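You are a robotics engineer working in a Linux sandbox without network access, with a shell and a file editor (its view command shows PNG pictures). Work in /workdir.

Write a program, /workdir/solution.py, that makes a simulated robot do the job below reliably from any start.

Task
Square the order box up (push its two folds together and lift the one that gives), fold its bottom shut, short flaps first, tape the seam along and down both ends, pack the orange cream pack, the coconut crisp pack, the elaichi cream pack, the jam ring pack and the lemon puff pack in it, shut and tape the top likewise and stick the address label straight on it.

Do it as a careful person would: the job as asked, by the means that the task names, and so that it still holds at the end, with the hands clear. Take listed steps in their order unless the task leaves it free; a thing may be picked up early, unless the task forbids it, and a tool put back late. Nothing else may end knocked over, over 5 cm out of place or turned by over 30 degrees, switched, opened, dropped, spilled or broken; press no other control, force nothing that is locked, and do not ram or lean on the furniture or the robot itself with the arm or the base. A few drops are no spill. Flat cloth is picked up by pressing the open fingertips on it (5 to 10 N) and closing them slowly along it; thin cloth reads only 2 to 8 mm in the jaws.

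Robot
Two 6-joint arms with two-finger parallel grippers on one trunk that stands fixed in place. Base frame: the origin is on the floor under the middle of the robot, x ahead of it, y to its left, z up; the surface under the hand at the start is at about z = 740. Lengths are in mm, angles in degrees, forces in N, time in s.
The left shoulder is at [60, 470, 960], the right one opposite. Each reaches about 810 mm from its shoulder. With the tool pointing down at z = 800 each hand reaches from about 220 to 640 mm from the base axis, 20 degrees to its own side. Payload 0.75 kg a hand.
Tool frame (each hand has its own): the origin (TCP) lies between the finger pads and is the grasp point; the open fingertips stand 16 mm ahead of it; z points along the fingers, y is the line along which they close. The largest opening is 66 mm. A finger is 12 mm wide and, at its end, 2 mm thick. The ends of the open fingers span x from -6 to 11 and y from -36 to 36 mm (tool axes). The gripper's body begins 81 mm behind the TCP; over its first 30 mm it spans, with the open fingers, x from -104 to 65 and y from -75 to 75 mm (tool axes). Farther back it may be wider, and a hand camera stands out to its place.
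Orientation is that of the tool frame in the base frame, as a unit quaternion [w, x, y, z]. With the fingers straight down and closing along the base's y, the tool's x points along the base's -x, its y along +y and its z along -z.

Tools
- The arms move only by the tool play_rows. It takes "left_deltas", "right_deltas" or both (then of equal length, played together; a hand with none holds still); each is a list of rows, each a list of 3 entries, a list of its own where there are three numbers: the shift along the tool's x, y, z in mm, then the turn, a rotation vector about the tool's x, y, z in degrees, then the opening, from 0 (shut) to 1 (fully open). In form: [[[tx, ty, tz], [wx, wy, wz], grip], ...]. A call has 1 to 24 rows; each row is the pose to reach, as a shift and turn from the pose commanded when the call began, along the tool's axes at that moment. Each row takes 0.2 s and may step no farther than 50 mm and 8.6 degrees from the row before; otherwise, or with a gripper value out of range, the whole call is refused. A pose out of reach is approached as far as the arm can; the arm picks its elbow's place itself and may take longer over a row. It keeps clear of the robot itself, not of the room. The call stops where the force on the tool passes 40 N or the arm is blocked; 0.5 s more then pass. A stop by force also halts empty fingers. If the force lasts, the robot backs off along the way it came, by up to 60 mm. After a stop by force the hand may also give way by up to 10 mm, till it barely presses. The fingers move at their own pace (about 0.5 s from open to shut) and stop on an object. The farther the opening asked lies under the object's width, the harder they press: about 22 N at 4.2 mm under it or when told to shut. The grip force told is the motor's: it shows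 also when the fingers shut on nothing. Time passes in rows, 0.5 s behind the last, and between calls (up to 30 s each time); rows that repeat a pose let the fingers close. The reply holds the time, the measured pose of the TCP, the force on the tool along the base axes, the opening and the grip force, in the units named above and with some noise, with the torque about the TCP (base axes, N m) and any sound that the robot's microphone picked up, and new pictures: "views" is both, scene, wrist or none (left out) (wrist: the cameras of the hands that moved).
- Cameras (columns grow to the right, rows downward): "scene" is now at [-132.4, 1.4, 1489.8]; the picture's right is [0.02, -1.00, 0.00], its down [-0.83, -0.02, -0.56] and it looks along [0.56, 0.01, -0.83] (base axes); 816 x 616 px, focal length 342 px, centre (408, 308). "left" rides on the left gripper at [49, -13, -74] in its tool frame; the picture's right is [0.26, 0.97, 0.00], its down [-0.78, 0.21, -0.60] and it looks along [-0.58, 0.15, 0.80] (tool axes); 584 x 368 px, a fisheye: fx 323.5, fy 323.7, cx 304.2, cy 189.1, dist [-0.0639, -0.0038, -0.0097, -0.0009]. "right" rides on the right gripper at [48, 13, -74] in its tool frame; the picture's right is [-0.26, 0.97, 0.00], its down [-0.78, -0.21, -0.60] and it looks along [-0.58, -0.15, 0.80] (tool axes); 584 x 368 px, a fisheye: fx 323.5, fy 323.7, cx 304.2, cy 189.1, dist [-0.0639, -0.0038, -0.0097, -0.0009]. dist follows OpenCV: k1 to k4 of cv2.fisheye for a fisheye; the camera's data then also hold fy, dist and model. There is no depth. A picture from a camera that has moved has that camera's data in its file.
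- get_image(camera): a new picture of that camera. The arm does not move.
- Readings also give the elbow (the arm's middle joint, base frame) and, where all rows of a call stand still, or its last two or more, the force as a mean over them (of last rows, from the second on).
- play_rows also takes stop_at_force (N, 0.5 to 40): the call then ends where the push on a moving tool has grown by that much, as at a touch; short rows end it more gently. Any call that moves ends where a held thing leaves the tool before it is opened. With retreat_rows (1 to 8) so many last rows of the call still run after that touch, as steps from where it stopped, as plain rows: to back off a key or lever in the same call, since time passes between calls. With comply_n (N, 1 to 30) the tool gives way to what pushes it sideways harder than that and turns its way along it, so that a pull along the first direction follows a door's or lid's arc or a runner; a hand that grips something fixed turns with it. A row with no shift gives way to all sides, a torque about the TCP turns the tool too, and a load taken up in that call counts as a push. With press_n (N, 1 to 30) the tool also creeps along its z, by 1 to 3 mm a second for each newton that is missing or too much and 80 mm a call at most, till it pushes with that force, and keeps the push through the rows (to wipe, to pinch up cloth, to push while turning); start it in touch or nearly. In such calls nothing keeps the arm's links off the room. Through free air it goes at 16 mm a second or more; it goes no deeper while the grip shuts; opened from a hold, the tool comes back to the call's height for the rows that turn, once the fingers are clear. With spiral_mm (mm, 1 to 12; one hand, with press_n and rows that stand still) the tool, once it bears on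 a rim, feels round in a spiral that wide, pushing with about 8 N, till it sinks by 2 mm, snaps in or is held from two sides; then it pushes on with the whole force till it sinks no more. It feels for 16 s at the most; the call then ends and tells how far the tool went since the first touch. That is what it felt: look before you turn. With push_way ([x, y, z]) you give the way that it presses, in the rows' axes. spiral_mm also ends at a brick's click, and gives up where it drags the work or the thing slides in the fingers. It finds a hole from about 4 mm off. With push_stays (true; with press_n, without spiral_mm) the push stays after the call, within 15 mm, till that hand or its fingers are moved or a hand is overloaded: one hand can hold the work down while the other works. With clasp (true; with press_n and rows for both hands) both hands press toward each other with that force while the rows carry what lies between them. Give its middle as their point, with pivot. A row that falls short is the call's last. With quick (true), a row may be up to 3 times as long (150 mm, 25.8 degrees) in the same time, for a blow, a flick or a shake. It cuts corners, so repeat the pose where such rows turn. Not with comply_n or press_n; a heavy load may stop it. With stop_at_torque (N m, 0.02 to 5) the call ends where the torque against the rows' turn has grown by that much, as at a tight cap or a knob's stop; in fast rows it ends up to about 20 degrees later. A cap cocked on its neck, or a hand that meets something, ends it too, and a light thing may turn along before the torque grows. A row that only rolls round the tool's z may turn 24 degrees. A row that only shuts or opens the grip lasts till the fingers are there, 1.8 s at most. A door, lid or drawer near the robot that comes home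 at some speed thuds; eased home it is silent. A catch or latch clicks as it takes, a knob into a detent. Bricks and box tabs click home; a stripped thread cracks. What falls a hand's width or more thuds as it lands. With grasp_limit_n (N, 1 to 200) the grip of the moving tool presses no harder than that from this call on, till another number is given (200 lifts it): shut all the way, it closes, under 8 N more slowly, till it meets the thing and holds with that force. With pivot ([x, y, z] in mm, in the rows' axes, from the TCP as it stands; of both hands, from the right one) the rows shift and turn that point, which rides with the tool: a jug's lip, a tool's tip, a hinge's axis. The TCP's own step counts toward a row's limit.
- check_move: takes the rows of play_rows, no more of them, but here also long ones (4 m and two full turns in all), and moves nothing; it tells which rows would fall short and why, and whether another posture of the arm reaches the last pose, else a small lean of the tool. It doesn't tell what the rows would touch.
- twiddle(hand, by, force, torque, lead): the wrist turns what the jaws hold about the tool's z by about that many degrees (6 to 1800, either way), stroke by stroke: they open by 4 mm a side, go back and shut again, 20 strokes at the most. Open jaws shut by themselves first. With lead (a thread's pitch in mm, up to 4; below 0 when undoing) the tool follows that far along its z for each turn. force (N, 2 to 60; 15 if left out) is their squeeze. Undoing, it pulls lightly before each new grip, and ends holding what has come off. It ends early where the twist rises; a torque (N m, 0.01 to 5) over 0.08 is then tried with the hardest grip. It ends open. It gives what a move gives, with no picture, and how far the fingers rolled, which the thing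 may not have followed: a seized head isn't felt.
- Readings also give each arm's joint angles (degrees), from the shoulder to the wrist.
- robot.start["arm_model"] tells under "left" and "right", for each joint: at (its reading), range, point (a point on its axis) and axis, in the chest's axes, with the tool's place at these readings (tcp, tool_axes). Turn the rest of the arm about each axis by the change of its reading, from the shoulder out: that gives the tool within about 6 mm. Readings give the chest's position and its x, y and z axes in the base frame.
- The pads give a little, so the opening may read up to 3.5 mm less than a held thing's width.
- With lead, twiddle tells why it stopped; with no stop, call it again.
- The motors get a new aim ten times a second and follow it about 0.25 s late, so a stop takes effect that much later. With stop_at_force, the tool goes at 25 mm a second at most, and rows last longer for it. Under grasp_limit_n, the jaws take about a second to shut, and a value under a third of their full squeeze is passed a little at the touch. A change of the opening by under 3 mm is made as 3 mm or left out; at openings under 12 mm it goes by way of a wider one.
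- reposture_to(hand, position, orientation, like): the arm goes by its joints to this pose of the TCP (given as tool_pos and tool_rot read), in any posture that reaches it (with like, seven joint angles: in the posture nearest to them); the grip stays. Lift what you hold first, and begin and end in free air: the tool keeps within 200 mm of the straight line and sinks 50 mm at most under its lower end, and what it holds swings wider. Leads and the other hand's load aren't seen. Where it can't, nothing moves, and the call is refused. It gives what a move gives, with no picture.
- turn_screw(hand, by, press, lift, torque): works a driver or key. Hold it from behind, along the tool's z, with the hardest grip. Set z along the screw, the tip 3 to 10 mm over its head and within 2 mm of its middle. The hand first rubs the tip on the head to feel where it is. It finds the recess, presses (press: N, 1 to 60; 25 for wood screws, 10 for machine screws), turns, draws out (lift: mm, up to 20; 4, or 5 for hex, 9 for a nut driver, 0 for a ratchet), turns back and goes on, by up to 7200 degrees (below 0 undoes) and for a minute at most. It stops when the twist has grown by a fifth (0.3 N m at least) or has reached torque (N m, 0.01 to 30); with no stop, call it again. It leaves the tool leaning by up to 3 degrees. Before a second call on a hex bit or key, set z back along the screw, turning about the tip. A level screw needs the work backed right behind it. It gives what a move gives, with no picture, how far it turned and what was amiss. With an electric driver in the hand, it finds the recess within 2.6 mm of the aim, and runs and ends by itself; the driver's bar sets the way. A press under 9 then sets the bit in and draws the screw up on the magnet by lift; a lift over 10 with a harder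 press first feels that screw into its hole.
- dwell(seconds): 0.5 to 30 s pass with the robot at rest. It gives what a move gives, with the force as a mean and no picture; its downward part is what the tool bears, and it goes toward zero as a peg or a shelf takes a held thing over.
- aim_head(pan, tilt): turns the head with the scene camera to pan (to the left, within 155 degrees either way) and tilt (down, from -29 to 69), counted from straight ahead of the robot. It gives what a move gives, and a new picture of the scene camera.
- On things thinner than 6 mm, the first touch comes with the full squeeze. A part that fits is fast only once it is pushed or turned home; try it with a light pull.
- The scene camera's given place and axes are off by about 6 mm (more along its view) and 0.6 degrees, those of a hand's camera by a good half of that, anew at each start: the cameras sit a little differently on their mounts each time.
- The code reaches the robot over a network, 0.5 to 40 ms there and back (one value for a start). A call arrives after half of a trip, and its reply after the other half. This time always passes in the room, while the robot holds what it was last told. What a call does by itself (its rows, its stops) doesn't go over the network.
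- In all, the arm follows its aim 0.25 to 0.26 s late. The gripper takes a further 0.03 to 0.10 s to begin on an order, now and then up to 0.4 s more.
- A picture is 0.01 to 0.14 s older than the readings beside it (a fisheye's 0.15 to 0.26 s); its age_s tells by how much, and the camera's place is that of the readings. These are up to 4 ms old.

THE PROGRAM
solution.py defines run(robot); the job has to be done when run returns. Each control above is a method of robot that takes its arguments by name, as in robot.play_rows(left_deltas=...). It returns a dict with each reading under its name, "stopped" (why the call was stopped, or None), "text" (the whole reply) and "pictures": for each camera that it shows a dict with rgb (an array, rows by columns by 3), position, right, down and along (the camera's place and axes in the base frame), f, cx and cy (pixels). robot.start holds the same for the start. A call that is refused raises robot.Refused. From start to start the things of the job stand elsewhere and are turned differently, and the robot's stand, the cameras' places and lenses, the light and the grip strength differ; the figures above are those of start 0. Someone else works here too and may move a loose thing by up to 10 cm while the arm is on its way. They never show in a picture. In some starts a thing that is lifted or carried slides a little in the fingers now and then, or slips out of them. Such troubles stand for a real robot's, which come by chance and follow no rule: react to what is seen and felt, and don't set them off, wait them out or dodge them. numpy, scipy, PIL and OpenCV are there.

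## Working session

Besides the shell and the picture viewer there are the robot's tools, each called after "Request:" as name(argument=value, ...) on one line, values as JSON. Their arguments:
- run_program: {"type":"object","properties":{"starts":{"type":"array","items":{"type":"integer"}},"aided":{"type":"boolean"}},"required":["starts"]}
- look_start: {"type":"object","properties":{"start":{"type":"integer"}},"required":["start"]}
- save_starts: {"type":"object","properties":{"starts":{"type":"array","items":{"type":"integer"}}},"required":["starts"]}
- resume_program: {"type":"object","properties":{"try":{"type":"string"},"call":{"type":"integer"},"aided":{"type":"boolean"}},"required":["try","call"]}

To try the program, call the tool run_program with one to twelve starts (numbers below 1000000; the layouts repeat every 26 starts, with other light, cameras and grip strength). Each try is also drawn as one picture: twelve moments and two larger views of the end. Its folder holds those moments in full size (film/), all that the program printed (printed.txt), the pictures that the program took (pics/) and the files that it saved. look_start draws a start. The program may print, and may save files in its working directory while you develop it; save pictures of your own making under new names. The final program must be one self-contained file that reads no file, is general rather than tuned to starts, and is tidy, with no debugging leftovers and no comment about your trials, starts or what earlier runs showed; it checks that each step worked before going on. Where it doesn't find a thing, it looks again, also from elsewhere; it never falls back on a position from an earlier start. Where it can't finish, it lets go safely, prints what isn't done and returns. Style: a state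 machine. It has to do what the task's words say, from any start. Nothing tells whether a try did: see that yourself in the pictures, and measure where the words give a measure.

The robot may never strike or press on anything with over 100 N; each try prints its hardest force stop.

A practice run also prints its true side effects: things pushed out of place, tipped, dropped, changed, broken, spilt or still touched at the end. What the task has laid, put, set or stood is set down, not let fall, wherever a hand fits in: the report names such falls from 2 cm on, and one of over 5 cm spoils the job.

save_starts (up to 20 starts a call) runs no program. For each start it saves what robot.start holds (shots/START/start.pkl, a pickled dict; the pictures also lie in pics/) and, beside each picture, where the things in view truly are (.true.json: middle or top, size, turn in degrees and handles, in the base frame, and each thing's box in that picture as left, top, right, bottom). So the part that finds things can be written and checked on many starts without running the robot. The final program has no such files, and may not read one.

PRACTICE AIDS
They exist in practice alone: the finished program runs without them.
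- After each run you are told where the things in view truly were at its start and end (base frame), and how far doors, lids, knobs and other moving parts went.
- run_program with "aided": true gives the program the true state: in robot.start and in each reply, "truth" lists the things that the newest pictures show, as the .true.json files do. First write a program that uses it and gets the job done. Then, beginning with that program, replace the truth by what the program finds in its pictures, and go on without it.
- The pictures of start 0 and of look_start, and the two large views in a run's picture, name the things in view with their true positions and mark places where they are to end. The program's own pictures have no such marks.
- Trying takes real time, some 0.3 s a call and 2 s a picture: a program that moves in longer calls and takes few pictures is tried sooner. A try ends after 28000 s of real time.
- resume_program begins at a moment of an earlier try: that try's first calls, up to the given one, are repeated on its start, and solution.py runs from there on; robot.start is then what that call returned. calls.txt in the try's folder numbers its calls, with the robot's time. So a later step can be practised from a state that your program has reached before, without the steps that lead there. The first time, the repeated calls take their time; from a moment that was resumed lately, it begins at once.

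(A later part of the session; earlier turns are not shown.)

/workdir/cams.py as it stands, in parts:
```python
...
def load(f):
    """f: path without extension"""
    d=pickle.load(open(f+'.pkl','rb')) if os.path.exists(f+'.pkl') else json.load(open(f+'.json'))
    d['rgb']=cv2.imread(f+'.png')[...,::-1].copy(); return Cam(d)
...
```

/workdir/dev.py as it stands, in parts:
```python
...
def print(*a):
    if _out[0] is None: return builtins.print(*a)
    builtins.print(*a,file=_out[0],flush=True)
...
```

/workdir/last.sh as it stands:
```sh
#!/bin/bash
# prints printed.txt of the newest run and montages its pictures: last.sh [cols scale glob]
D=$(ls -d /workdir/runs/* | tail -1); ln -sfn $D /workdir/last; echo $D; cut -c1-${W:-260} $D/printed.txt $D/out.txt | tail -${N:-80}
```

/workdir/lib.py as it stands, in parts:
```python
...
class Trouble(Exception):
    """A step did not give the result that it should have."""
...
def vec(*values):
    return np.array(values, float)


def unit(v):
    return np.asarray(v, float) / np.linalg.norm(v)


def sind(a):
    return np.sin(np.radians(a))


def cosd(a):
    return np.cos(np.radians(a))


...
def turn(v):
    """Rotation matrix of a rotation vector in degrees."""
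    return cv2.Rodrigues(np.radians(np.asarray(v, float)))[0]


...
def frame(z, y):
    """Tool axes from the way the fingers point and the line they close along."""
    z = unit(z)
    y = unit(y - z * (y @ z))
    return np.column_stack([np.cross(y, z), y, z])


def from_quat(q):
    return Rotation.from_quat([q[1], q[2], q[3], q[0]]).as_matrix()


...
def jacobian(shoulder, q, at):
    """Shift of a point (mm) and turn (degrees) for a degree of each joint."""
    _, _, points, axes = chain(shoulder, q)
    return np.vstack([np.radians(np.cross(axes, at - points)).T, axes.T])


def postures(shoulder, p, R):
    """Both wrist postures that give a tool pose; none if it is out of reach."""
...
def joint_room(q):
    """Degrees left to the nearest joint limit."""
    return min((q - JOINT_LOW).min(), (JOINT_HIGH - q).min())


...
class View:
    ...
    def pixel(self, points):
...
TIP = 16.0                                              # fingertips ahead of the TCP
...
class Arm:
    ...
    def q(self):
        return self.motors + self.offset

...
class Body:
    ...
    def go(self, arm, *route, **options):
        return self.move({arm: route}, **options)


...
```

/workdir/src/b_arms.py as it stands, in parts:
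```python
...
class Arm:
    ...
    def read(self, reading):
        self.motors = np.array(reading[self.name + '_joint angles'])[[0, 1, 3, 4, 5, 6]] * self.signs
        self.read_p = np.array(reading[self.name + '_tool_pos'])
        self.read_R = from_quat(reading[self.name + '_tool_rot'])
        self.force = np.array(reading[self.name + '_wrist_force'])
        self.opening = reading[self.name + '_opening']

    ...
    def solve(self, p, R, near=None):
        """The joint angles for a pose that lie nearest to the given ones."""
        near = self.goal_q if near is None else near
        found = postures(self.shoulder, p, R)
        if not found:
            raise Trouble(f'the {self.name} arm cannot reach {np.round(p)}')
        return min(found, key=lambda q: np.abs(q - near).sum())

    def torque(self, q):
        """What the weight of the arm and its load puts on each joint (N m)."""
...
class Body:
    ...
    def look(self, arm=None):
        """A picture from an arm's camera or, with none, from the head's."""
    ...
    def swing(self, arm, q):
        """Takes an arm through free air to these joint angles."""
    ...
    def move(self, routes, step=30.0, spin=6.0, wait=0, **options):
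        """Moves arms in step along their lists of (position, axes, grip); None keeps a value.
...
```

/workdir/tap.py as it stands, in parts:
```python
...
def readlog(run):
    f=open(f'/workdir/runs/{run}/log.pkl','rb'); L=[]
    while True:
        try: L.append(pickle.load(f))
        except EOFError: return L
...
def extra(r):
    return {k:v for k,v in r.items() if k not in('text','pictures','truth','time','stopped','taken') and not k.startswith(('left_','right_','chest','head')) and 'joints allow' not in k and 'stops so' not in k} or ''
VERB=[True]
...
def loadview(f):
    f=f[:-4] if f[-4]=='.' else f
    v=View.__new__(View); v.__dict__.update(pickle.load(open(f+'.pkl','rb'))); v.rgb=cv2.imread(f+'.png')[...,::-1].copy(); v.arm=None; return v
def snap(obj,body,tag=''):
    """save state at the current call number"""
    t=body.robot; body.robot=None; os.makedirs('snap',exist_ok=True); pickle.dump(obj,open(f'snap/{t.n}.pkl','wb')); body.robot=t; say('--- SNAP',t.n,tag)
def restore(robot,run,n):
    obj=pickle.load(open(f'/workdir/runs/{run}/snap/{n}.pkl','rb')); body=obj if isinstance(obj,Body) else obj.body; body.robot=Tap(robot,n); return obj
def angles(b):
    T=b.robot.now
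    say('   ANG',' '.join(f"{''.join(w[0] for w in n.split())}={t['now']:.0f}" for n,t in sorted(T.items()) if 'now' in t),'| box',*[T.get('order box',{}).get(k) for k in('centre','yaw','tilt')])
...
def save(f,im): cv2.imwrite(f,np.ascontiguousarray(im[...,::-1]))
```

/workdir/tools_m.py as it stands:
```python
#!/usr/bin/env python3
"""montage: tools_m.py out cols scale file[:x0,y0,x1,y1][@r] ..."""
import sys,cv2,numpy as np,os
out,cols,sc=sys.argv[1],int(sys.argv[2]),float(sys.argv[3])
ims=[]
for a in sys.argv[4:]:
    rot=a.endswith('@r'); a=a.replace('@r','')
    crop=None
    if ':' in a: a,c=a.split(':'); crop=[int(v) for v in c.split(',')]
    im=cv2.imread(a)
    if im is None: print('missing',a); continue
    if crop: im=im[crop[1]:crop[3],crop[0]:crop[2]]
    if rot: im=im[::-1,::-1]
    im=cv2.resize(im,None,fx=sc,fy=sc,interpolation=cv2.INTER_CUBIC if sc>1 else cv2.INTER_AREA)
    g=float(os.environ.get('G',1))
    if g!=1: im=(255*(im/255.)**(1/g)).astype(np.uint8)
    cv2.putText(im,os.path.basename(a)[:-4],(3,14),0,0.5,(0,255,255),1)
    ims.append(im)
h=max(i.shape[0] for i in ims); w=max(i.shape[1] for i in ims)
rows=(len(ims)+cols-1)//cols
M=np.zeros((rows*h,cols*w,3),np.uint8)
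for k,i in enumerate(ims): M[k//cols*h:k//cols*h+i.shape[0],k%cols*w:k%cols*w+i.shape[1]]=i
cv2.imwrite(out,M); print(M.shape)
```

```bash
cd /workdir; ./tools_m.py tmp/m.png 2 1.1 last/p/062_left.png@r last/p/064_right.png@r last/p/075_scene.png:130,130,714,498 last/p/078_scene.png:130,130,714,498
```

```text
(810, 1284, 3)
```

View /workdir/tmp/m.png

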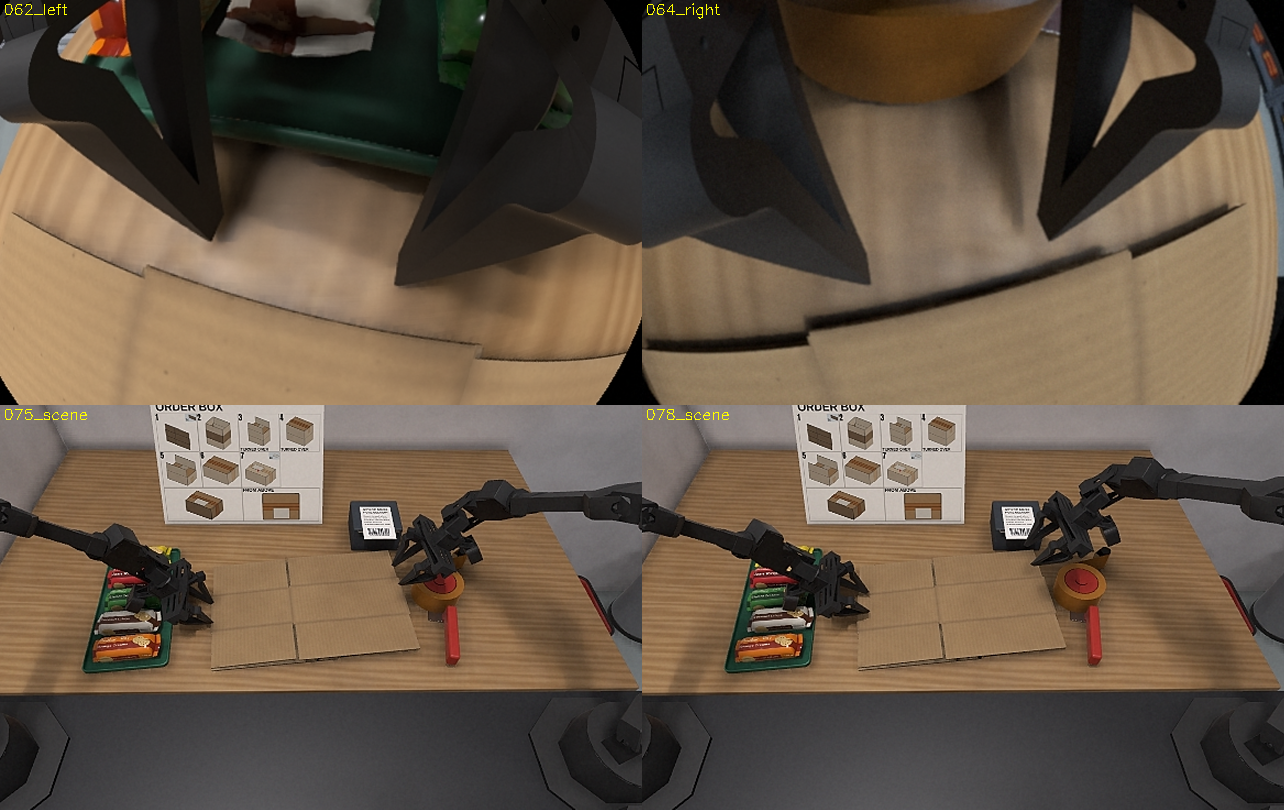

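```bash
cd /workdir; cat >> tap.py <<'E'
def tip(p,R,g=None): return (p-TIP*R[:,2],R,g)
def lookpose(arm,target,direction,dist,up=Z):
    s=-arm.side; cam=vec(48.5,13*s,-74); al=unit([-0.58,-0.15*s,0.8]); dn=unit([-0.78,-0.21*s,-0.6])
    R=frame(direction,up)@frame(al,dn).T
    return np.array(target)-unit(direction)*dist-R@cam,R
def best(arm,p,R):
    qs=[q for q in postures(arm.shoulder,p,R) if joint_room(q)>4]
    if not qs: raise Trouble(f'no posture {p}')
    return max(qs,key=lambda q:q[4])
def ortho(v,o,ex,ey,xr,yr,s=2.0,grid=20):
    xs=np.arange(xr[0],xr[1],1/s); ys=np.arange(yr[0],yr[1],1/s)
    u=v.pixel(o+xs[None,:,None]*ex+ys[:,None,None]*ey).astype(np.float32); im=cv2.remap(v.rgb,u[...,0],u[...,1],cv2.INTER_CUBIC)
    if grid:
        gx=range(int(np.ceil(xr[0]/grid))*grid,int(xr[1]),grid); gy=range(int(np.ceil(yr[0]/grid))*grid,int(yr[1]),grid)
        for x in gx:
            for y in gy: cv2.circle(im,(int((x-xr[0])*s),int((y-yr[0])*s)),1,(0,255,255),-1)
            if x%(2*grid)==0: cv2.putText(im,str(x),(int((x-xr[0])*s)-8,10),0,0.35,(0,255,255),1)
        for y in gy:
            if y%(2*grid)==0: cv2.putText(im,str(y),(0,int((y-yr[0])*s)+4),0,0.35,(0,255,255),1)
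    return im
E
cat > solution.py <<'E'
import sys; sys.path.insert(0,'/workdir')
from tap import *
def run(robot):
    b=restore(robot,'015_start1',57); L,R=b.arms
    p=vec(380,-130,930); out=[]
    b.swing(L,best(L,*lookpose(L,p+Z*60,-Y,380,-Z)))
    for y,g in((X,1),(Y,1),(-X,0),(Y,0)):
        b.swing(R,best(R,p,frame(-Z,y))); b.go(R,(None,None,g),wait=3); v=b.look(L); out.append((v.n,R.pose))
    pickle.dump(out,open('o.pkl','wb'))
E
cat > tmp/t.py <<'E'
import sys; sys.path.insert(0,'/workdir')
from tap import *
ims=[]
for i,(n,(p,R)) in enumerate(pickle.load(open('last/o.pkl','rb'))):
    v=loadview(f'last/p/{n:03d}_left'); v.rgb=(255*(v.rgb/255)**.5).astype(np.uint8); print(R.T@(v.p-p))
    ims.append(ortho(v,p,R[:,1-i%2],R[:,2],(-130,130),(-210,30),2.4,10))
save('tmp/m.png',np.vstack([np.hstack(ims[:2]),np.hstack(ims[2:])]))
E
```

```text
(no output)
```

Request:
resume_program(try="015_start1", call=57)

```text
start 1: the program crashed; ended at 65 s after 1 calls; force stops 0; side effects: none; picture: runs/017_start1/film.png
truly, at the start (base frame, mm): order box middle [421.0, 104.0, 742.0], turned -84.0 degrees; orange cream pack middle [313.0, 355.0, 766.0], turned -84.0 degrees; order box inside top [374.0, 99.0, 833.0], turned -84.0 degrees; coconut crisp pack middle [376.0, 367.0, 766.0], turned -87.0 degrees; elaichi cream pack middle [440.0, 367.0, 766.0], turned -83.0 degrees; jam ring pack middle [503.0, 379.0, 766.0], turned -86.0 degrees; lemon puff pack middle [568.0, 379.0, 766.0], turned -84.0 degrees; address label middle [637.0, -190.0, 815.0], turned -90.0 degrees; order box back bottom flap middle [340.0, -85.0, 752.0], turned to 0.0 degrees (shut 90.0, open 0.0); order box back wall middle [438.0, -75.0, 752.0], turned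 to 178.0 degrees (shut 90.0, open 0.0); order box front bottom flap middle [322.0, 94.0, 742.0], turned to 0.0 degrees (shut 90.0, open 0.0); order box left bottom flap middle [322.0, 135.0, 749.0], turned to 0.0 degrees (shut 90.0, open 0.0); order box left wall middle [417.0, 144.0, 749.0], turned to 2.0 degrees (shut 90.0, open 0.0); order tray middle [440.0, 370.0, 746.0], turned -85.0 degrees; order box back top flap middle [537.0, -65.0, 752.0], turned to 0.0 degrees (shut 90.0, open 0.0); order box front top flap middle [519.0, 114.0, 742.0], turned to 0.0 degrees (shut 90.0, open 0.0)
truly, at the end (base frame, mm): order box middle [421.0, 104.0, 742.0], turned -84.0 degrees; orange cream pack middle [313.0, 355.0, 766.0], turned -84.0 degrees; order box inside top [374.0, 99.0, 833.0], turned -84.0 degrees; coconut crisp pack middle [376.0, 367.0, 766.0], turned -87.0 degrees; elaichi cream pack middle [440.0, 367.0, 766.0], turned -83.0 degrees; jam ring pack middle [503.0, 379.0, 766.0], turned -86.0 degrees; lemon puff pack middle [568.0, 379.0, 766.0], turned -84.0 degrees; address label middle [637.0, -190.0, 815.0], turned -90.0 degrees; red tape gun middle [423.0, -327.0, 769.0], turned -9.0 degrees; order tray middle [440.0, 370.0, 746.0], turned -85.0 degrees
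truly, parts that move: order box back bottom flap turns from 90 (shut) to 0 (open) degrees: 0 at the start, 0 to 0 on the way, 0 at the end; order box back wall turns from 90 (shut) to 0 (open) degrees: 178 at the start, 178 to 178 on the way, 178 at the end; order box front bottom flap turns from 90 (shut) to 0 (open) degrees: 0 at the start, 0 to 0 on the way, 0 at the end; order box left bottom flap turns from 90 (shut) to 0 (open) degrees: 0 at the start, 0 to 0 on the way, 0 at the end; order box left wall turns from 90 (shut) to 0 (open) degrees: 2 at the start, 2 to 2 on the way, 2 at the end; order box back top flap turns from 90 (shut) to 0 (open) degrees: 0 at the start, 0 to 0 on the way, 0 at the end; order box front top flap turns from 90 (shut) to 0 (open) degrees: 0 at the start, 0 to 0 on the way, 0 at the end
Traceback (most recent call last):
  File "solution.py", line 6, in run
    b.swing(L,best(L,*lookpose(L,p+Z*60,-Y,380,-Z)))
    ~~~~~~~^^^^^^^^^^^^^^^^^^^^^^^^^^^^^^^^^^^^^^^^^
  File "/workdir/tap.py", line 42, in _swing
    try: swing(s,arm,q)
         ~~~~~^^^^^^^^^
  File "/workdir/lib.py", line 290, in swing
    reply = self.call('reposture_to', hand=arm.name, position=p.tolist(), orientation=to_quat(R),
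  File "/workdir/lib.py", line 263, in call
    raise Trouble(f'{name} was refused: {refusal}') from None
lib.Trouble: reposture_to was refused: it found no way there; nothing moved
```

```bash
cd /workdir; N=4 ./last.sh; python3 tmp/t.py
```

```text
/workdir/runs/017_start1
    raise Trouble(f'{name} was refused: {refusal}') from None
lib.Trouble: reposture_to was refused: it found no way there; nothing moved
REFUSED reposture_to it found no way there; nothing moved
57 swing L [ 258.7  514.6 1102.5] lag[-0.1  0.7  3.9] r[ 0.3 -0.3  0.2] F[0.8 1.4 0.4] o66.0 q[ 15 -29 110  -2  99  14]  {'arm_model': {'left': {'at': [13.52, -1.87, 0.0, 97.25, 0.1, 85.5, 13.4], 'range': [[-175.0, 175.0], [-104.0, 70.0], [0.0, 0.0], [2.0, 178Traceback (most recent call last):
  File "/workdir/tmp/t.py", line 4, in <module>
    for i,(n,(p,R)) in enumerate(pickle.load(open('last/o.pkl','rb'))):
                                             ~~~~^^^^^^^^^^^^^^^^^^^
FileNotFoundError: [Errno 2] No such file or directory: 'last/o.pkl'
```

```bash
cd /workdir; sed -i "s/380,-Z)/380)/" solution.py; sed -i "s/'stopped','taken')/'stopped','taken','arm_model')/" tap.py; python3 - <<'E'
from tap import *
b=pickle.load(open('runs/015_start1/snap/57.pkl','rb')); L,R=b.arms
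p=vec(380,-130,930); P=lookpose(L,p+Z*60,-Y,380); print(P[0],P[1][:,2],postures(L.shoulder,*P))
for y in(X,Y,-X): print(postures(R.shoulder,p,frame(-Z,y)))
E
```

```text
[380.5 160.7 985.8] [ 0.  -0.8 -0.6] [array([-25. ,   6. , 113.2, -63.8,  53.7, 117. ]), array([-25. ,   6. , 113.2, 116.2, -53.7, -63. ])]
[array([ 46.7,  24.2,  81.1,   0. ,  74.7, 136.7]), array([  46.7,   24.2,   81.1, -180. ,  -74.7,  -43.3])]
[array([46.7, 24.2, 81.1,  0. , 74.7, 46.7]), array([  46.7,   24.2,   81.1, -180. ,  -74.7, -133.3])]
[array([ 46.7,  24.2,  81.1,   0. ,  74.7, -43.3]), array([  46.7,   24.2,   81.1, -180. ,  -74.7,  136.7])]
```

Request:
resume_program(try="015_start1", call=57)

```text
start 1: the program ran to its end; ended at 86 s after 17 calls; force stops 0; side effects: none; picture: runs/018_start1/film.png
truly, at the start (base frame, mm): order box middle [421.0, 104.0, 742.0], turned -84.0 degrees; orange cream pack middle [313.0, 355.0, 766.0], turned -84.0 degrees; order box inside top [374.0, 99.0, 833.0], turned -84.0 degrees; coconut crisp pack middle [376.0, 367.0, 766.0], turned -87.0 degrees; elaichi cream pack middle [440.0, 367.0, 766.0], turned -83.0 degrees; jam ring pack middle [503.0, 379.0, 766.0], turned -86.0 degrees; lemon puff pack middle [568.0, 379.0, 766.0], turned -84.0 degrees; address label middle [637.0, -190.0, 815.0], turned -90.0 degrees; order box back bottom flap middle [340.0, -85.0, 752.0], turned to 0.0 degrees (shut 90.0, open 0.0); order box back wall middle [438.0, -75.0, 752.0], turned to 178.0 degrees (shut 90.0, open 0.0); order box front bottom flap middle [322.0, 94.0, 742.0], turned to 0.0 degrees (shut 90.0, open 0.0); order box left bottom flap middle [322.0, 135.0, 749.0], turned to 0.0 degrees (shut 90.0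, open 0.0); order box left wall middle [417.0, 144.0, 749.0], turned to 2.0 degrees (shut 90.0, open 0.0); order tray middle [440.0, 370.0, 746.0], turned -85.0 degrees; order box back top flap middle [537.0, -65.0, 752.0], turned to 0.0 degrees (shut 90.0, open 0.0); order box front top flap middle [519.0, 114.0, 742.0], turned to 0.0 degrees (shut 90.0, open 0.0)
truly, at the end (base frame, mm): orange cream pack middle [313.0, 355.0, 766.0], turned -84.0 degrees; order box inside top [374.0, 99.0, 833.0], turned -84.0 degrees; coconut crisp pack middle [376.0, 367.0, 766.0], turned -87.0 degrees; elaichi cream pack middle [440.0, 367.0, 766.0], turned -83.0 degrees; jam ring pack middle [503.0, 379.0, 766.0], turned -86.0 degrees; lemon puff pack middle [568.0, 379.0, 766.0], turned -84.0 degrees; address label middle [637.0, -190.0, 815.0], turned -90.0 degrees; order box back bottom flap middle [340.0, -85.0, 752.0], turned to 0.0 degrees (shut 90.0, open 0.0); order box back wall middle [438.0, -75.0, 752.0], turned to 178.0 degrees (shut 90.0, open 0.0); order box left wall middle [417.0, 144.0, 749.0], turned to 2.0 degrees (shut 90.0, open 0.0); order box left bottom flap middle [322.0, 135.0, 749.0], turned to 0.0 degrees (shut 90.0, open 0.0); order box back top flap middle [537.0, -65.0, 752.0], turned to 0.0 degrees (shut 90.0, open 0.0); order box front bottom flap middle [322.0, 94.0, 742.0], turned to 0.0 degrees (shut 90.0, open 0.0); red tape gun middle [423.0, -327.0, 769.0], turned -9.0 degrees; order box left top flap middle [511.0, 153.0, 749.0], turned to 0.0 degrees (shut 90.0, open 0.0); order box front top flap middle [519.0, 114.0, 742.0], turned to 0.0 degrees (shut 90.0, open 0.0)
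truly, parts that move: order box back bottom flap turns from 90 (shut) to 0 (open) degrees: 0 at the start, 0 to 0 on the way, 0 at the end; order box back wall turns from 90 (shut) to 0 (open) degrees: 178 at the start, 178 to 178 on the way, 178 at the end; order box front bottom flap turns from 90 (shut) to 0 (open) degrees: 0 at the start, 0 to 0 on the way, 0 at the end; order box left bottom flap turns from 90 (shut) to 0 (open) degrees: 0 at the start, 0 to 0 on the way, 0 at the end; order box left wall turns from 90 (shut) to 0 (open) degrees: 2 at the start, 2 to 2 on the way, 2 at the end; order box back top flap turns from 90 (shut) to 0 (open) degrees: 0 at the start, 0 to 0 on the way, 0 at the end; order box front top flap turns from 90 (shut) to 0 (open) degrees: 0 at the start, 0 to 0 on the way, 0 at the end; order box left top flap turns from 90 (shut) to 0 (open) degrees: 0 at the start, 0 to 0 on the way, 0 at the end
```

```bash
cd /workdir; N=4 ./last.sh; python3 tmp/t.py
```

```text
/workdir/runs/018_start1
70 look left
71 swing R [ 380.  -130.5  930.8] lag[ 0.  -0.5  0.8] r[-0.1  0.   0.2] F[0.6 2.  0.4] o0.0 q[47 24 81  0 75 46]  
72 R [ 379.9 -130.5  930.8] lag[-0.1 -0.5  0.8] r[-0.2  0.  -0.2] F[1.3 1.1 0.1] o0.0 q[47 24 81  0 75 47]  
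74 look left
[377.3  -2.9 -57.2]
[ -0.7 377.9 -57.7]
[-378.    -1.4  -55.2]
[  2.8 378.7 -56.3]
```

View /workdir/tmp/m.png

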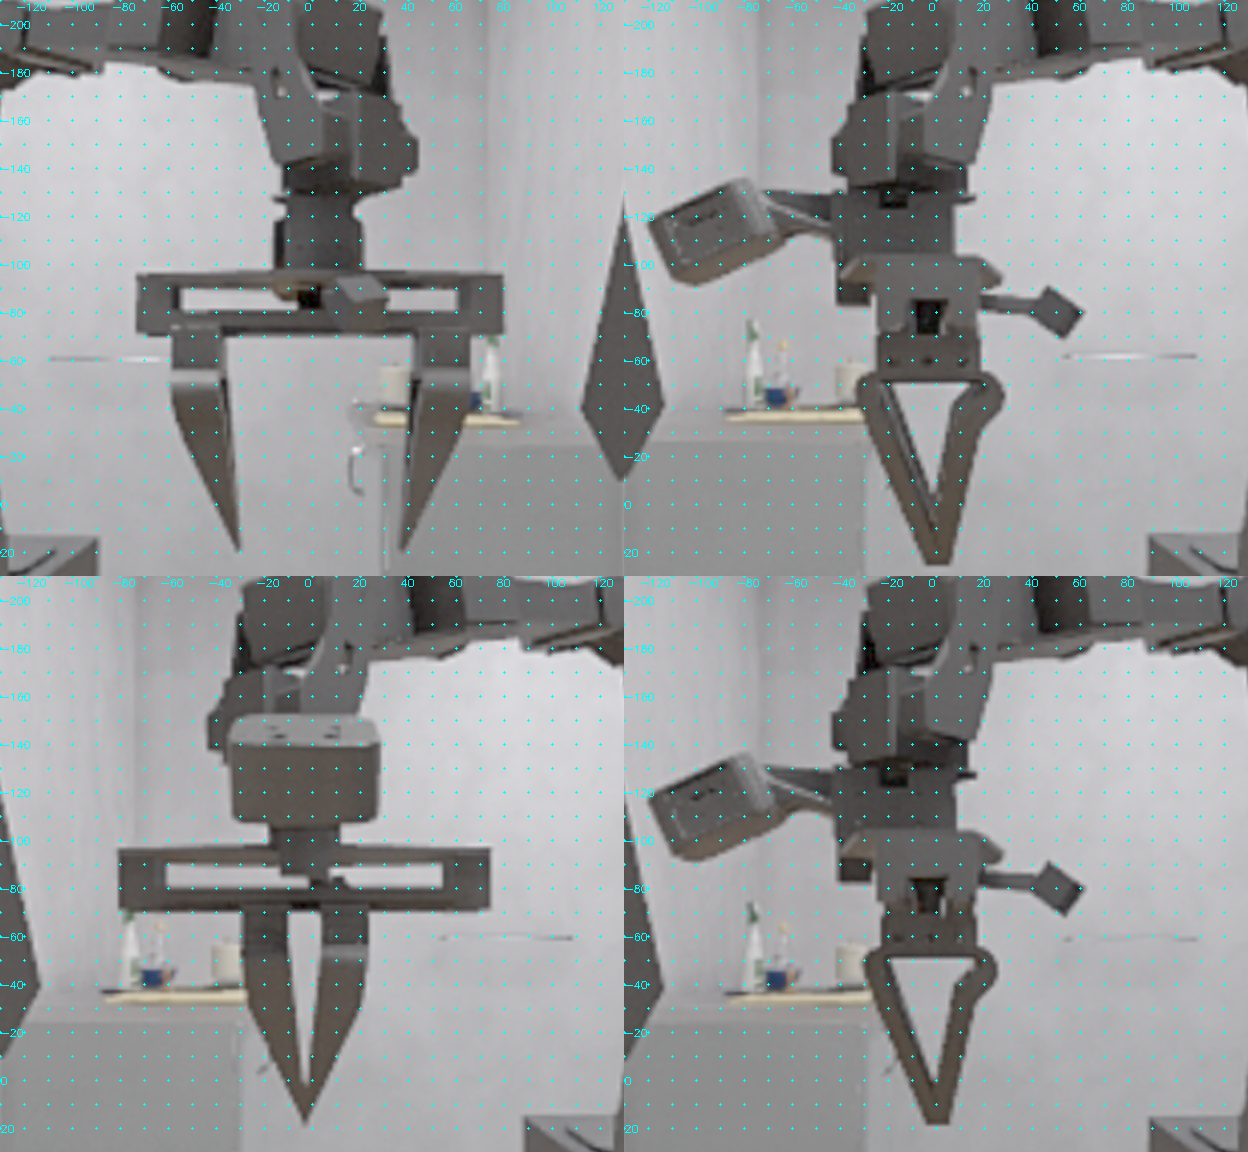

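```bash
cd /workdir
cat > solution.py <<'E'
import sys; sys.path.insert(0,'/workdir')
from tap import *
def run(robot):
    b=restore(robot,'015_start1',57); L,R=b.arms
    t=b.robot.truth['order box']; c=vec(*t['centre']); c[2]=740; ex,ey,_=turn(Z*(t['yaw']+90)).T
    RL=lambda a: frame(-Z*cosd(a)-ey*sind(a),-ex); RR=lambda a: frame(-Z*cosd(a)+ey*sind(a),ex)
    Af=c+ey*130; Cf=c-ey*310
    for a,p,M in((L,Af+ey*20,RL(20)),(R,Cf-ey*20,RR(20))): b.swing(a,a.solve(*tip(p+Z*120,M)[:2]))
    b.move({L:[tip(Af+ey*20+Z*20,RL(20),.8),tip(Af+ey*20+Z*4,RL(20))],R:[tip(Cf-ey*20+Z*20,RR(20),.8),tip(Cf-ey*20+Z*4,RR(20))]},step=15)
    for d in(8,4,2):
        b.move({L:[tip(Af+ey*d+Z*4,RL(20))],R:[tip(Cf-ey*d+Z*4,RR(20))]},step=3); angles(b)
    def at(th,s,a=20,sq=-2):
        p=Af-ey*s
        return tip(p-ey*sq+Z*4,RL(a)),tip(p-ey*(260+180*cosd(th)-sq)+Z*(4+176*(sind(th)-sind(2))),RR(20+min(th,60)/4))
    def sweep(a0,a1):
        n=int(max(abs(a1[0]-a0[0])/3,abs(a1[1]-a0[1])/10))+2
        P=[at(*v) for v in np.linspace(a0,a1,n)[1:]]; b.move({L:[p[0] for p in P],R:[p[1] for p in P]}); angles(b)
    sweep((2,0,20),(5,0,20)); sweep((5,0,20),(10,0,20)); sweep((10,0,20),(30,0,20)); b.look(); 
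    if b.robot.now['left wall']['now']<10: return
    sweep((30,0,20),(60,0,20)); b.look(); sweep((60,0,20),(70,140,20)); sweep((70,140,20),(90,140,43)); b.look(); snap(b,b)
    sweep((90,140,43),(60,140,43)); sweep((60,140,43),(103,140,43)); b.look(); sweep((103,140,43),(60,140,43)); b.look()
E
```

```text
(no output)
```

Request:
resume_program(try="015_start1", call=57, aided=true)

```text
start 1: the program ran to its end; ended at 80 s after 11 calls; force stops 0; side effects: order box right is still touched; order box left is still touched; picture: runs/019_start1/film.png
truly, at the start (base frame, mm): order box middle [421.0, 104.0, 742.0], turned -84.0 degrees; orange cream pack middle [313.0, 355.0, 766.0], turned -84.0 degrees; order box inside top [374.0, 99.0, 833.0], turned -84.0 degrees; coconut crisp pack middle [376.0, 367.0, 766.0], turned -87.0 degrees; elaichi cream pack middle [440.0, 367.0, 766.0], turned -83.0 degrees; jam ring pack middle [503.0, 379.0, 766.0], turned -86.0 degrees; lemon puff pack middle [568.0, 379.0, 766.0], turned -84.0 degrees; address label middle [637.0, -190.0, 815.0], turned -90.0 degrees; order box back bottom flap middle [340.0, -85.0, 752.0], turned to 0.0 degrees (shut 90.0, open 0.0); order box back wall middle [438.0, -75.0, 752.0], turned to 178.0 degrees (shut 90.0, open 0.0); order box front bottom flap middle [322.0, 94.0, 742.0], turned to 0.0 degrees (shut 90.0, open 0.0); order box left bottom flap middle [322.0, 135.0, 749.0], turned to 0.0 degrees (shut 90.0, open 0.0); order box left wall middle [417.0, 144.0, 749.0], turned to 2.0 degrees (shut 90.0, open 0.0); order tray middle [440.0, 370.0, 746.0], turned -85.0 degrees; order box back top flap middle [537.0, -65.0, 752.0], turned to 0.0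 degrees (shut 90.0, open 0.0); order box front top flap middle [519.0, 114.0, 742.0], turned to 0.0 degrees (shut 90.0, open 0.0)
truly, at the end (base frame, mm): order box middle [423.0, 107.0, 767.0], turned -84.0 degrees; orange cream pack middle [313.0, 355.0, 766.0], turned -84.0 degrees; order box inside top [374.0, 120.0, 857.0], turned -84.0 degrees; coconut crisp pack middle [376.0, 367.0, 766.0], turned -87.0 degrees; elaichi cream pack middle [440.0, 367.0, 766.0], turned -83.0 degrees; jam ring pack middle [503.0, 379.0, 766.0], turned -86.0 degrees; lemon puff pack middle [568.0, 379.0, 766.0], turned -84.0 degrees; address label middle [643.0, -190.0, 830.0], turned -90.0 degrees; order box left wall middle [418.0, 147.0, 766.0], turned to 2.0 degrees (shut 90.0, open 0.0); order box right wall middle [445.0, -107.0, 813.0], turned to 2.0 degrees (shut 90.0, open 0.0); order tray middle [440.0, 370.0, 746.0], turned -85.0 degrees; order box left bottom flap middle [324.0, 137.0, 766.0], turned to 0.0 degrees (shut 90.0, open 0.0); order box right top flap middle [539.0, -97.0, 813.0], turned to -0.0 degrees (shut 90.0, open 0.0); order box left top flap middle [513.0, 157.0, 766.0], turned to 0.0 degrees (shut 90.0, open 0.0); red tape gun middle [423.0, -327.0, 769.0], turned -9.0 degrees; order box right bottom flap middle [351.0, -117.0, 813.0], turned to -0.0 degrees (shut 90.0, open 0.0)
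truly, parts that move: order box back bottom flap turns from 90 (shut) to 0 (open) degrees: 0 at the start, 0 to 0 on the way, 0 at the end; order box back wall turns from 90 (shut) to 0 (open) degrees: 178 at the start, 178 to 178 on the way, 178 at the end; order box front bottom flap turns from 90 (shut) to 0 (open) degrees: 0 at the start, 0 to 0 on the way, 0 at the end; order box left bottom flap turns from 90 (shut) to 0 (open) degrees: 0 at the start, 0 to 0 on the way, 0 at the end; order box left wall turns from 90 (shut) to 0 (open) degrees: 2 at the start, 2 to 2 on the way, 2 at the end; order box back top flap turns from 90 (shut) to 0 (open) degrees: 0 at the start, 0 to 0 on the way, 0 at the end; order box front top flap turns from 90 (shut) to 0 (open) degrees: 0 at the start, 0 to 0 on the way, 0 at the end; order box left top flap turns from 90 (shut) to 0 (open) degrees: 0 at the start, 0 to 0 on the way, 0 at the end
```

```bash
cd /workdir; ./last.sh | sed 's/ r\[[^]]*\]//g; s/ o[0-9.]* q\[[^]]*\]//g'
```

```text
/workdir/runs/019_start1
58 swing L [403.5 259.4 874.4] lag[-1.3  0.8 -0.7] F[ 1.2 -0.7  1.6]  
59 swing R [ 456.5 -229.7  875.6] lag[ 0.4 -0.1  0.5] F[-2.  -0.8  1. ]  
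60 L [403.6 259.1 759.2] lag[-1.2  0.5  0.1] F[-0.5 -0.5  1.8] | R [ 454.4 -230.4  758.5] lag[-1.6 -0.8 -0.5] F[-1.5 -0.4  1.3]  
61 L [406.8 246.8 759.2] lag[0.8 0.1 0.2] F[-1.7  0.8  0.6] | R [ 456.3 -218.5  759.3] lag[ 1.5 -0.8  0.3] F[-3.1 -1.7  1.6]  
   ANG bw=178 lbf=0 ltf=0 lw=2 rbf=-0 rw=2 | box [421.0, 104.0, 742.0] -84.0 0
62 L [407.8 245.9 758.8] lag[ 1.4  3.2 -0.2] F[-2.1  2.5  2.4] | R [ 456.5 -218.1  759. ] lag[ 2.1 -4.3 -0. ] F[-3.  -2.   0.3]  
   ANG bw=178 lbf=0 ltf=0 lw=2 rbf=-0 rw=2 | box [421.0, 104.0, 742.0] -84.0 0
63 L [408.5 244.8 759.2] lag[1.8 4.  0.2] F[-2.6  3.1  1.5] | R [ 457.1 -217.7  758. ] lag[ 3.  -5.9 -1. ] F[-3.1 -3.2  0.5]  
   ANG bw=178 lbf=0 ltf=0 lw=2 rbf=-0 rw=2 | box [421.0, 104.0, 742.0] -84.0 0
64 L [408.7 244.7 759.1] lag[2.  4.  0.1] F[-3.5  5.9  3.7] | R [ 457.  -217.5  767. ] lag[ 2.9 -6.2 -1.1] F[ 3.5 -0.5 -3.6]  
   ANG bw=178 lbf=0 ltf=0 lw=2 rbf=-0 rw=2 | box [421.0, 104.0, 745.0] -84.0 1
65 L [408.9 244.7 759.2] lag[2.2 4.  0.2] F[-3.9  4.6  4.4] | R [ 457. -217.  782.] lag[ 3.  -7.4 -1.2] F[ 3.4 -1.4 -3.2]  
   ANG bw=178 lbf=0 ltf=0 lw=2 rbf=-0 rw=2 | box [421.0, 104.0, 749.0] -84.0 3
66 L [409.4 245.7 759.3] lag[2.8 4.9 0.3] F[-4.8  6.5  6.3] | R [ 460.7 -207.5  838.2] lag[  8.9 -17.8  -1.8] F[ 1.6 -7.6 -1.5]  
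   ANG bw=178 lbf=0 ltf=0 lw=2 rbf=-0 rw=2 | box [422.0, 107.0, 767.0] -84.0 11
68 look scene
```

```bash
cd /workdir; cat > tmp/t.py <<'E'
import sys; sys.path.insert(0,'/workdir')
from tap import *
np.set_printoptions(precision=2)
D=[]
for run in('016_start1','019_start1'):
    b=pickle.load(open('runs/015_start1/snap/57.pkl','rb')); aim={a.name:a.aim for a in b.arms}; ok=True
    for e in readlog(run)[1:]:
        r=e['r']
        if e['name']=='reposture_to': aim[e['k']['hand']]=(vec(*e['k']['position']),from_quat(e['k']['orientation']))
        if e['name']=='play_rows':
            if r['stopped']: break
            for a in b.arms:
                d=e['k'][a.name+'_deltas'][-1]; p,R=aim[a.name]; aim[a.name]=(p+R@d[0],R@turn(d[1])); a.read(r)
                qc=a.solve(*aim[a.name],a.motors); qm=a.solve(a.read_p,a.read_R,a.motors)
                J=jacobian(a.shoulder,qm,a.read_p); tau=np.degrees(J[:3].T@a.force)/1000+J[3:].T@r[a.name+'_ft_torque']
                D.append((qm-qc,tau,a.torque(qm)))
                if e['n']>64 and run[2]=='9': print(e['n'],a.name,qm-qc,tau)
for j in range(6):
    y=np.array([d[0][j] for d in D]); M=np.array([[1,d[1][j],d[2][j]] for d in D]); c=np.linalg.solve(M.T@M+1e-6*np.eye(3),M.T@y); print(j,c,(y-M@c).std().round(2),y.std().round(2))
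E
python3 tmp/t.py
```

```text
65 left [ 0.63  0.22  0.66  0.14 -0.    0.39] [ 0.65 -0.62  1.53  0.33  0.8   0.03]
65 right [-0.78  1.93  0.03 -0.76 -0.27  0.16] [-1.41  0.98 -0.26 -0.46 -0.75 -0.03]
66 left [0.79 0.23 0.57 0.37 0.17 0.14] [ 1.09 -1.16  1.76  0.49  0.89  0.08]
66 right [-2.26  1.86  0.98 -1.3  -0.07 -1.03] [-3.23  0.85  0.92 -1.39 -0.2  -0.24]
0 [-0.03  0.81  0.  ] 0.33 0.93
1 [-4.1   0.3   0.77] 0.42 0.85
2 [0.03 0.25 0.15] 0.16 0.26
3 [0.05 0.58 1.3 ] 0.28 0.51
4 [-0.1   0.41 -0.99] 0.19 0.29
5 [ -0.12   4.67 -19.01] 0.39 0.68
```

```bash
cd /workdir; cat >> tmp/t.py <<'E'
b=pickle.load(open('runs/015_start1/snap/57.pkl','rb')); D2=[]
for e in pickle.load(open('runs/013_start1/log.pkl','rb')):
    if e['name']!='reposture_to': continue
    r=e['r']; a=getattr(b,e['k']['hand']); a.read(r); qc=a.solve(vec(*e['k']['position']),from_quat(e['k']['orientation']),a.motors); qm=a.solve(a.read_p,a.read_R,a.motors)
    J=jacobian(a.shoulder,qm,a.read_p); D2.append((qm-qc,np.degrees(J[:3].T@a.force)/1000+J[3:].T@r[a.name+'_ft_torque'],a.torque(qm)))
for DD in(D2,D+D2):
  for j in range(6):
    y=np.array([d[0][j] for d in DD]); M=np.array([[1,d[1][j],d[2][j]] for d in DD]); c=np.linalg.solve(M.T@M+1e-4*np.eye(3),M.T@y); print(j,c,(y-M@c).std().round(2),y.std().round(2),M[:,1].std().round(2))
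for d in D[:14]: print(d[0],d[1])
E
python3 tmp/t.py | tail -n +11
```

```text
0 [0.   0.03 0.  ] 0.12 0.12 0.42
1 [ 1.41  0.08 -0.1 ] 0.58 0.61 0.4
2 [-0.49  0.49  0.27] 0.26 0.57 0.95
3 [-0.   -0.04  1.09] 0.35 0.46 0.15
4 [ 0.   -0.14  0.21] 0.28 0.3 0.66
5 [0.   0.29 3.45] 0.33 0.35 0.02
0 [-0.03  0.59  0.  ] 0.31 0.5 0.67
1 [ 1.27  0.27 -0.08] 0.58 0.72 1.5
2 [-0.16  0.45  0.17] 0.26 0.5 0.94
3 [0.01 0.48 1.13] 0.34 0.47 0.28
4 [ 0.02 -0.03  0.12] 0.29 0.3 0.64
5 [-0.04  4.09  3.75] 0.36 0.46 0.07
[-0.02  0.22  0.27  0.59  0.14 -0.55] [ 0.03 -0.13  0.07  0.05  0.1   0.04]
[-0.02 -0.52  0.56 -0.66  0.56  1.54] [ 0.11 -5.35 -0.2  -0.54  1.06  0.28]
[ 0.05  0.36  0.57  0.14  0.1  -0.52] [-0.04  0.18  1.02  0.1   0.46 -0.02]
[-1.16 -0.45  0.44 -0.64  0.52  1.33] [-0.92 -5.07 -0.53 -0.65  0.59  0.3 ]
[ 0.23  0.22  0.72 -0.21 -0.04 -0.03] [ 0.14 -0.23  1.23  0.16  0.57 -0.02]
[-1.43 -0.39  0.33 -0.56  0.56  0.76] [-1.02 -4.69 -0.35 -0.56  0.71  0.29]
[ 0.38  0.24  0.58  0.05 -0.   -0.13] [ 0.31 -0.49  0.87  0.16  0.44  0.01]
[-1.7  -0.44  0.46 -0.5   0.48  0.41] [-1.69 -5.01 -0.47 -0.72  0.64  0.19]
[ 0.39  0.21  0.56  0.25 -0.05 -0.29] [ 0.61 -0.7   0.66  0.13  0.41 -0.03]
[-1.51 -0.4   0.44 -0.48  0.39 -0.11] [-1.1  -4.27 -0.54 -0.66  0.54  0.08]
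[ 0.66  0.1   0.82  0.09 -0.13  0.15] [ 0.62 -0.59  1.26  0.21  0.67 -0.02]
[-1.73 -0.45  0.53 -0.55  0.33 -0.14] [-1.45 -4.83  0.25 -0.78  1.08  0.1 ]
[0.96 0.11 0.81 0.24 0.19 0.27] [ 1.38 -0.7   2.12  0.5   0.84 -0.05]
[-1.95 -0.49  0.64 -0.54  0.35 -0.21] [-2.43 -5.04  0.51 -1.    1.22  0.02]
```

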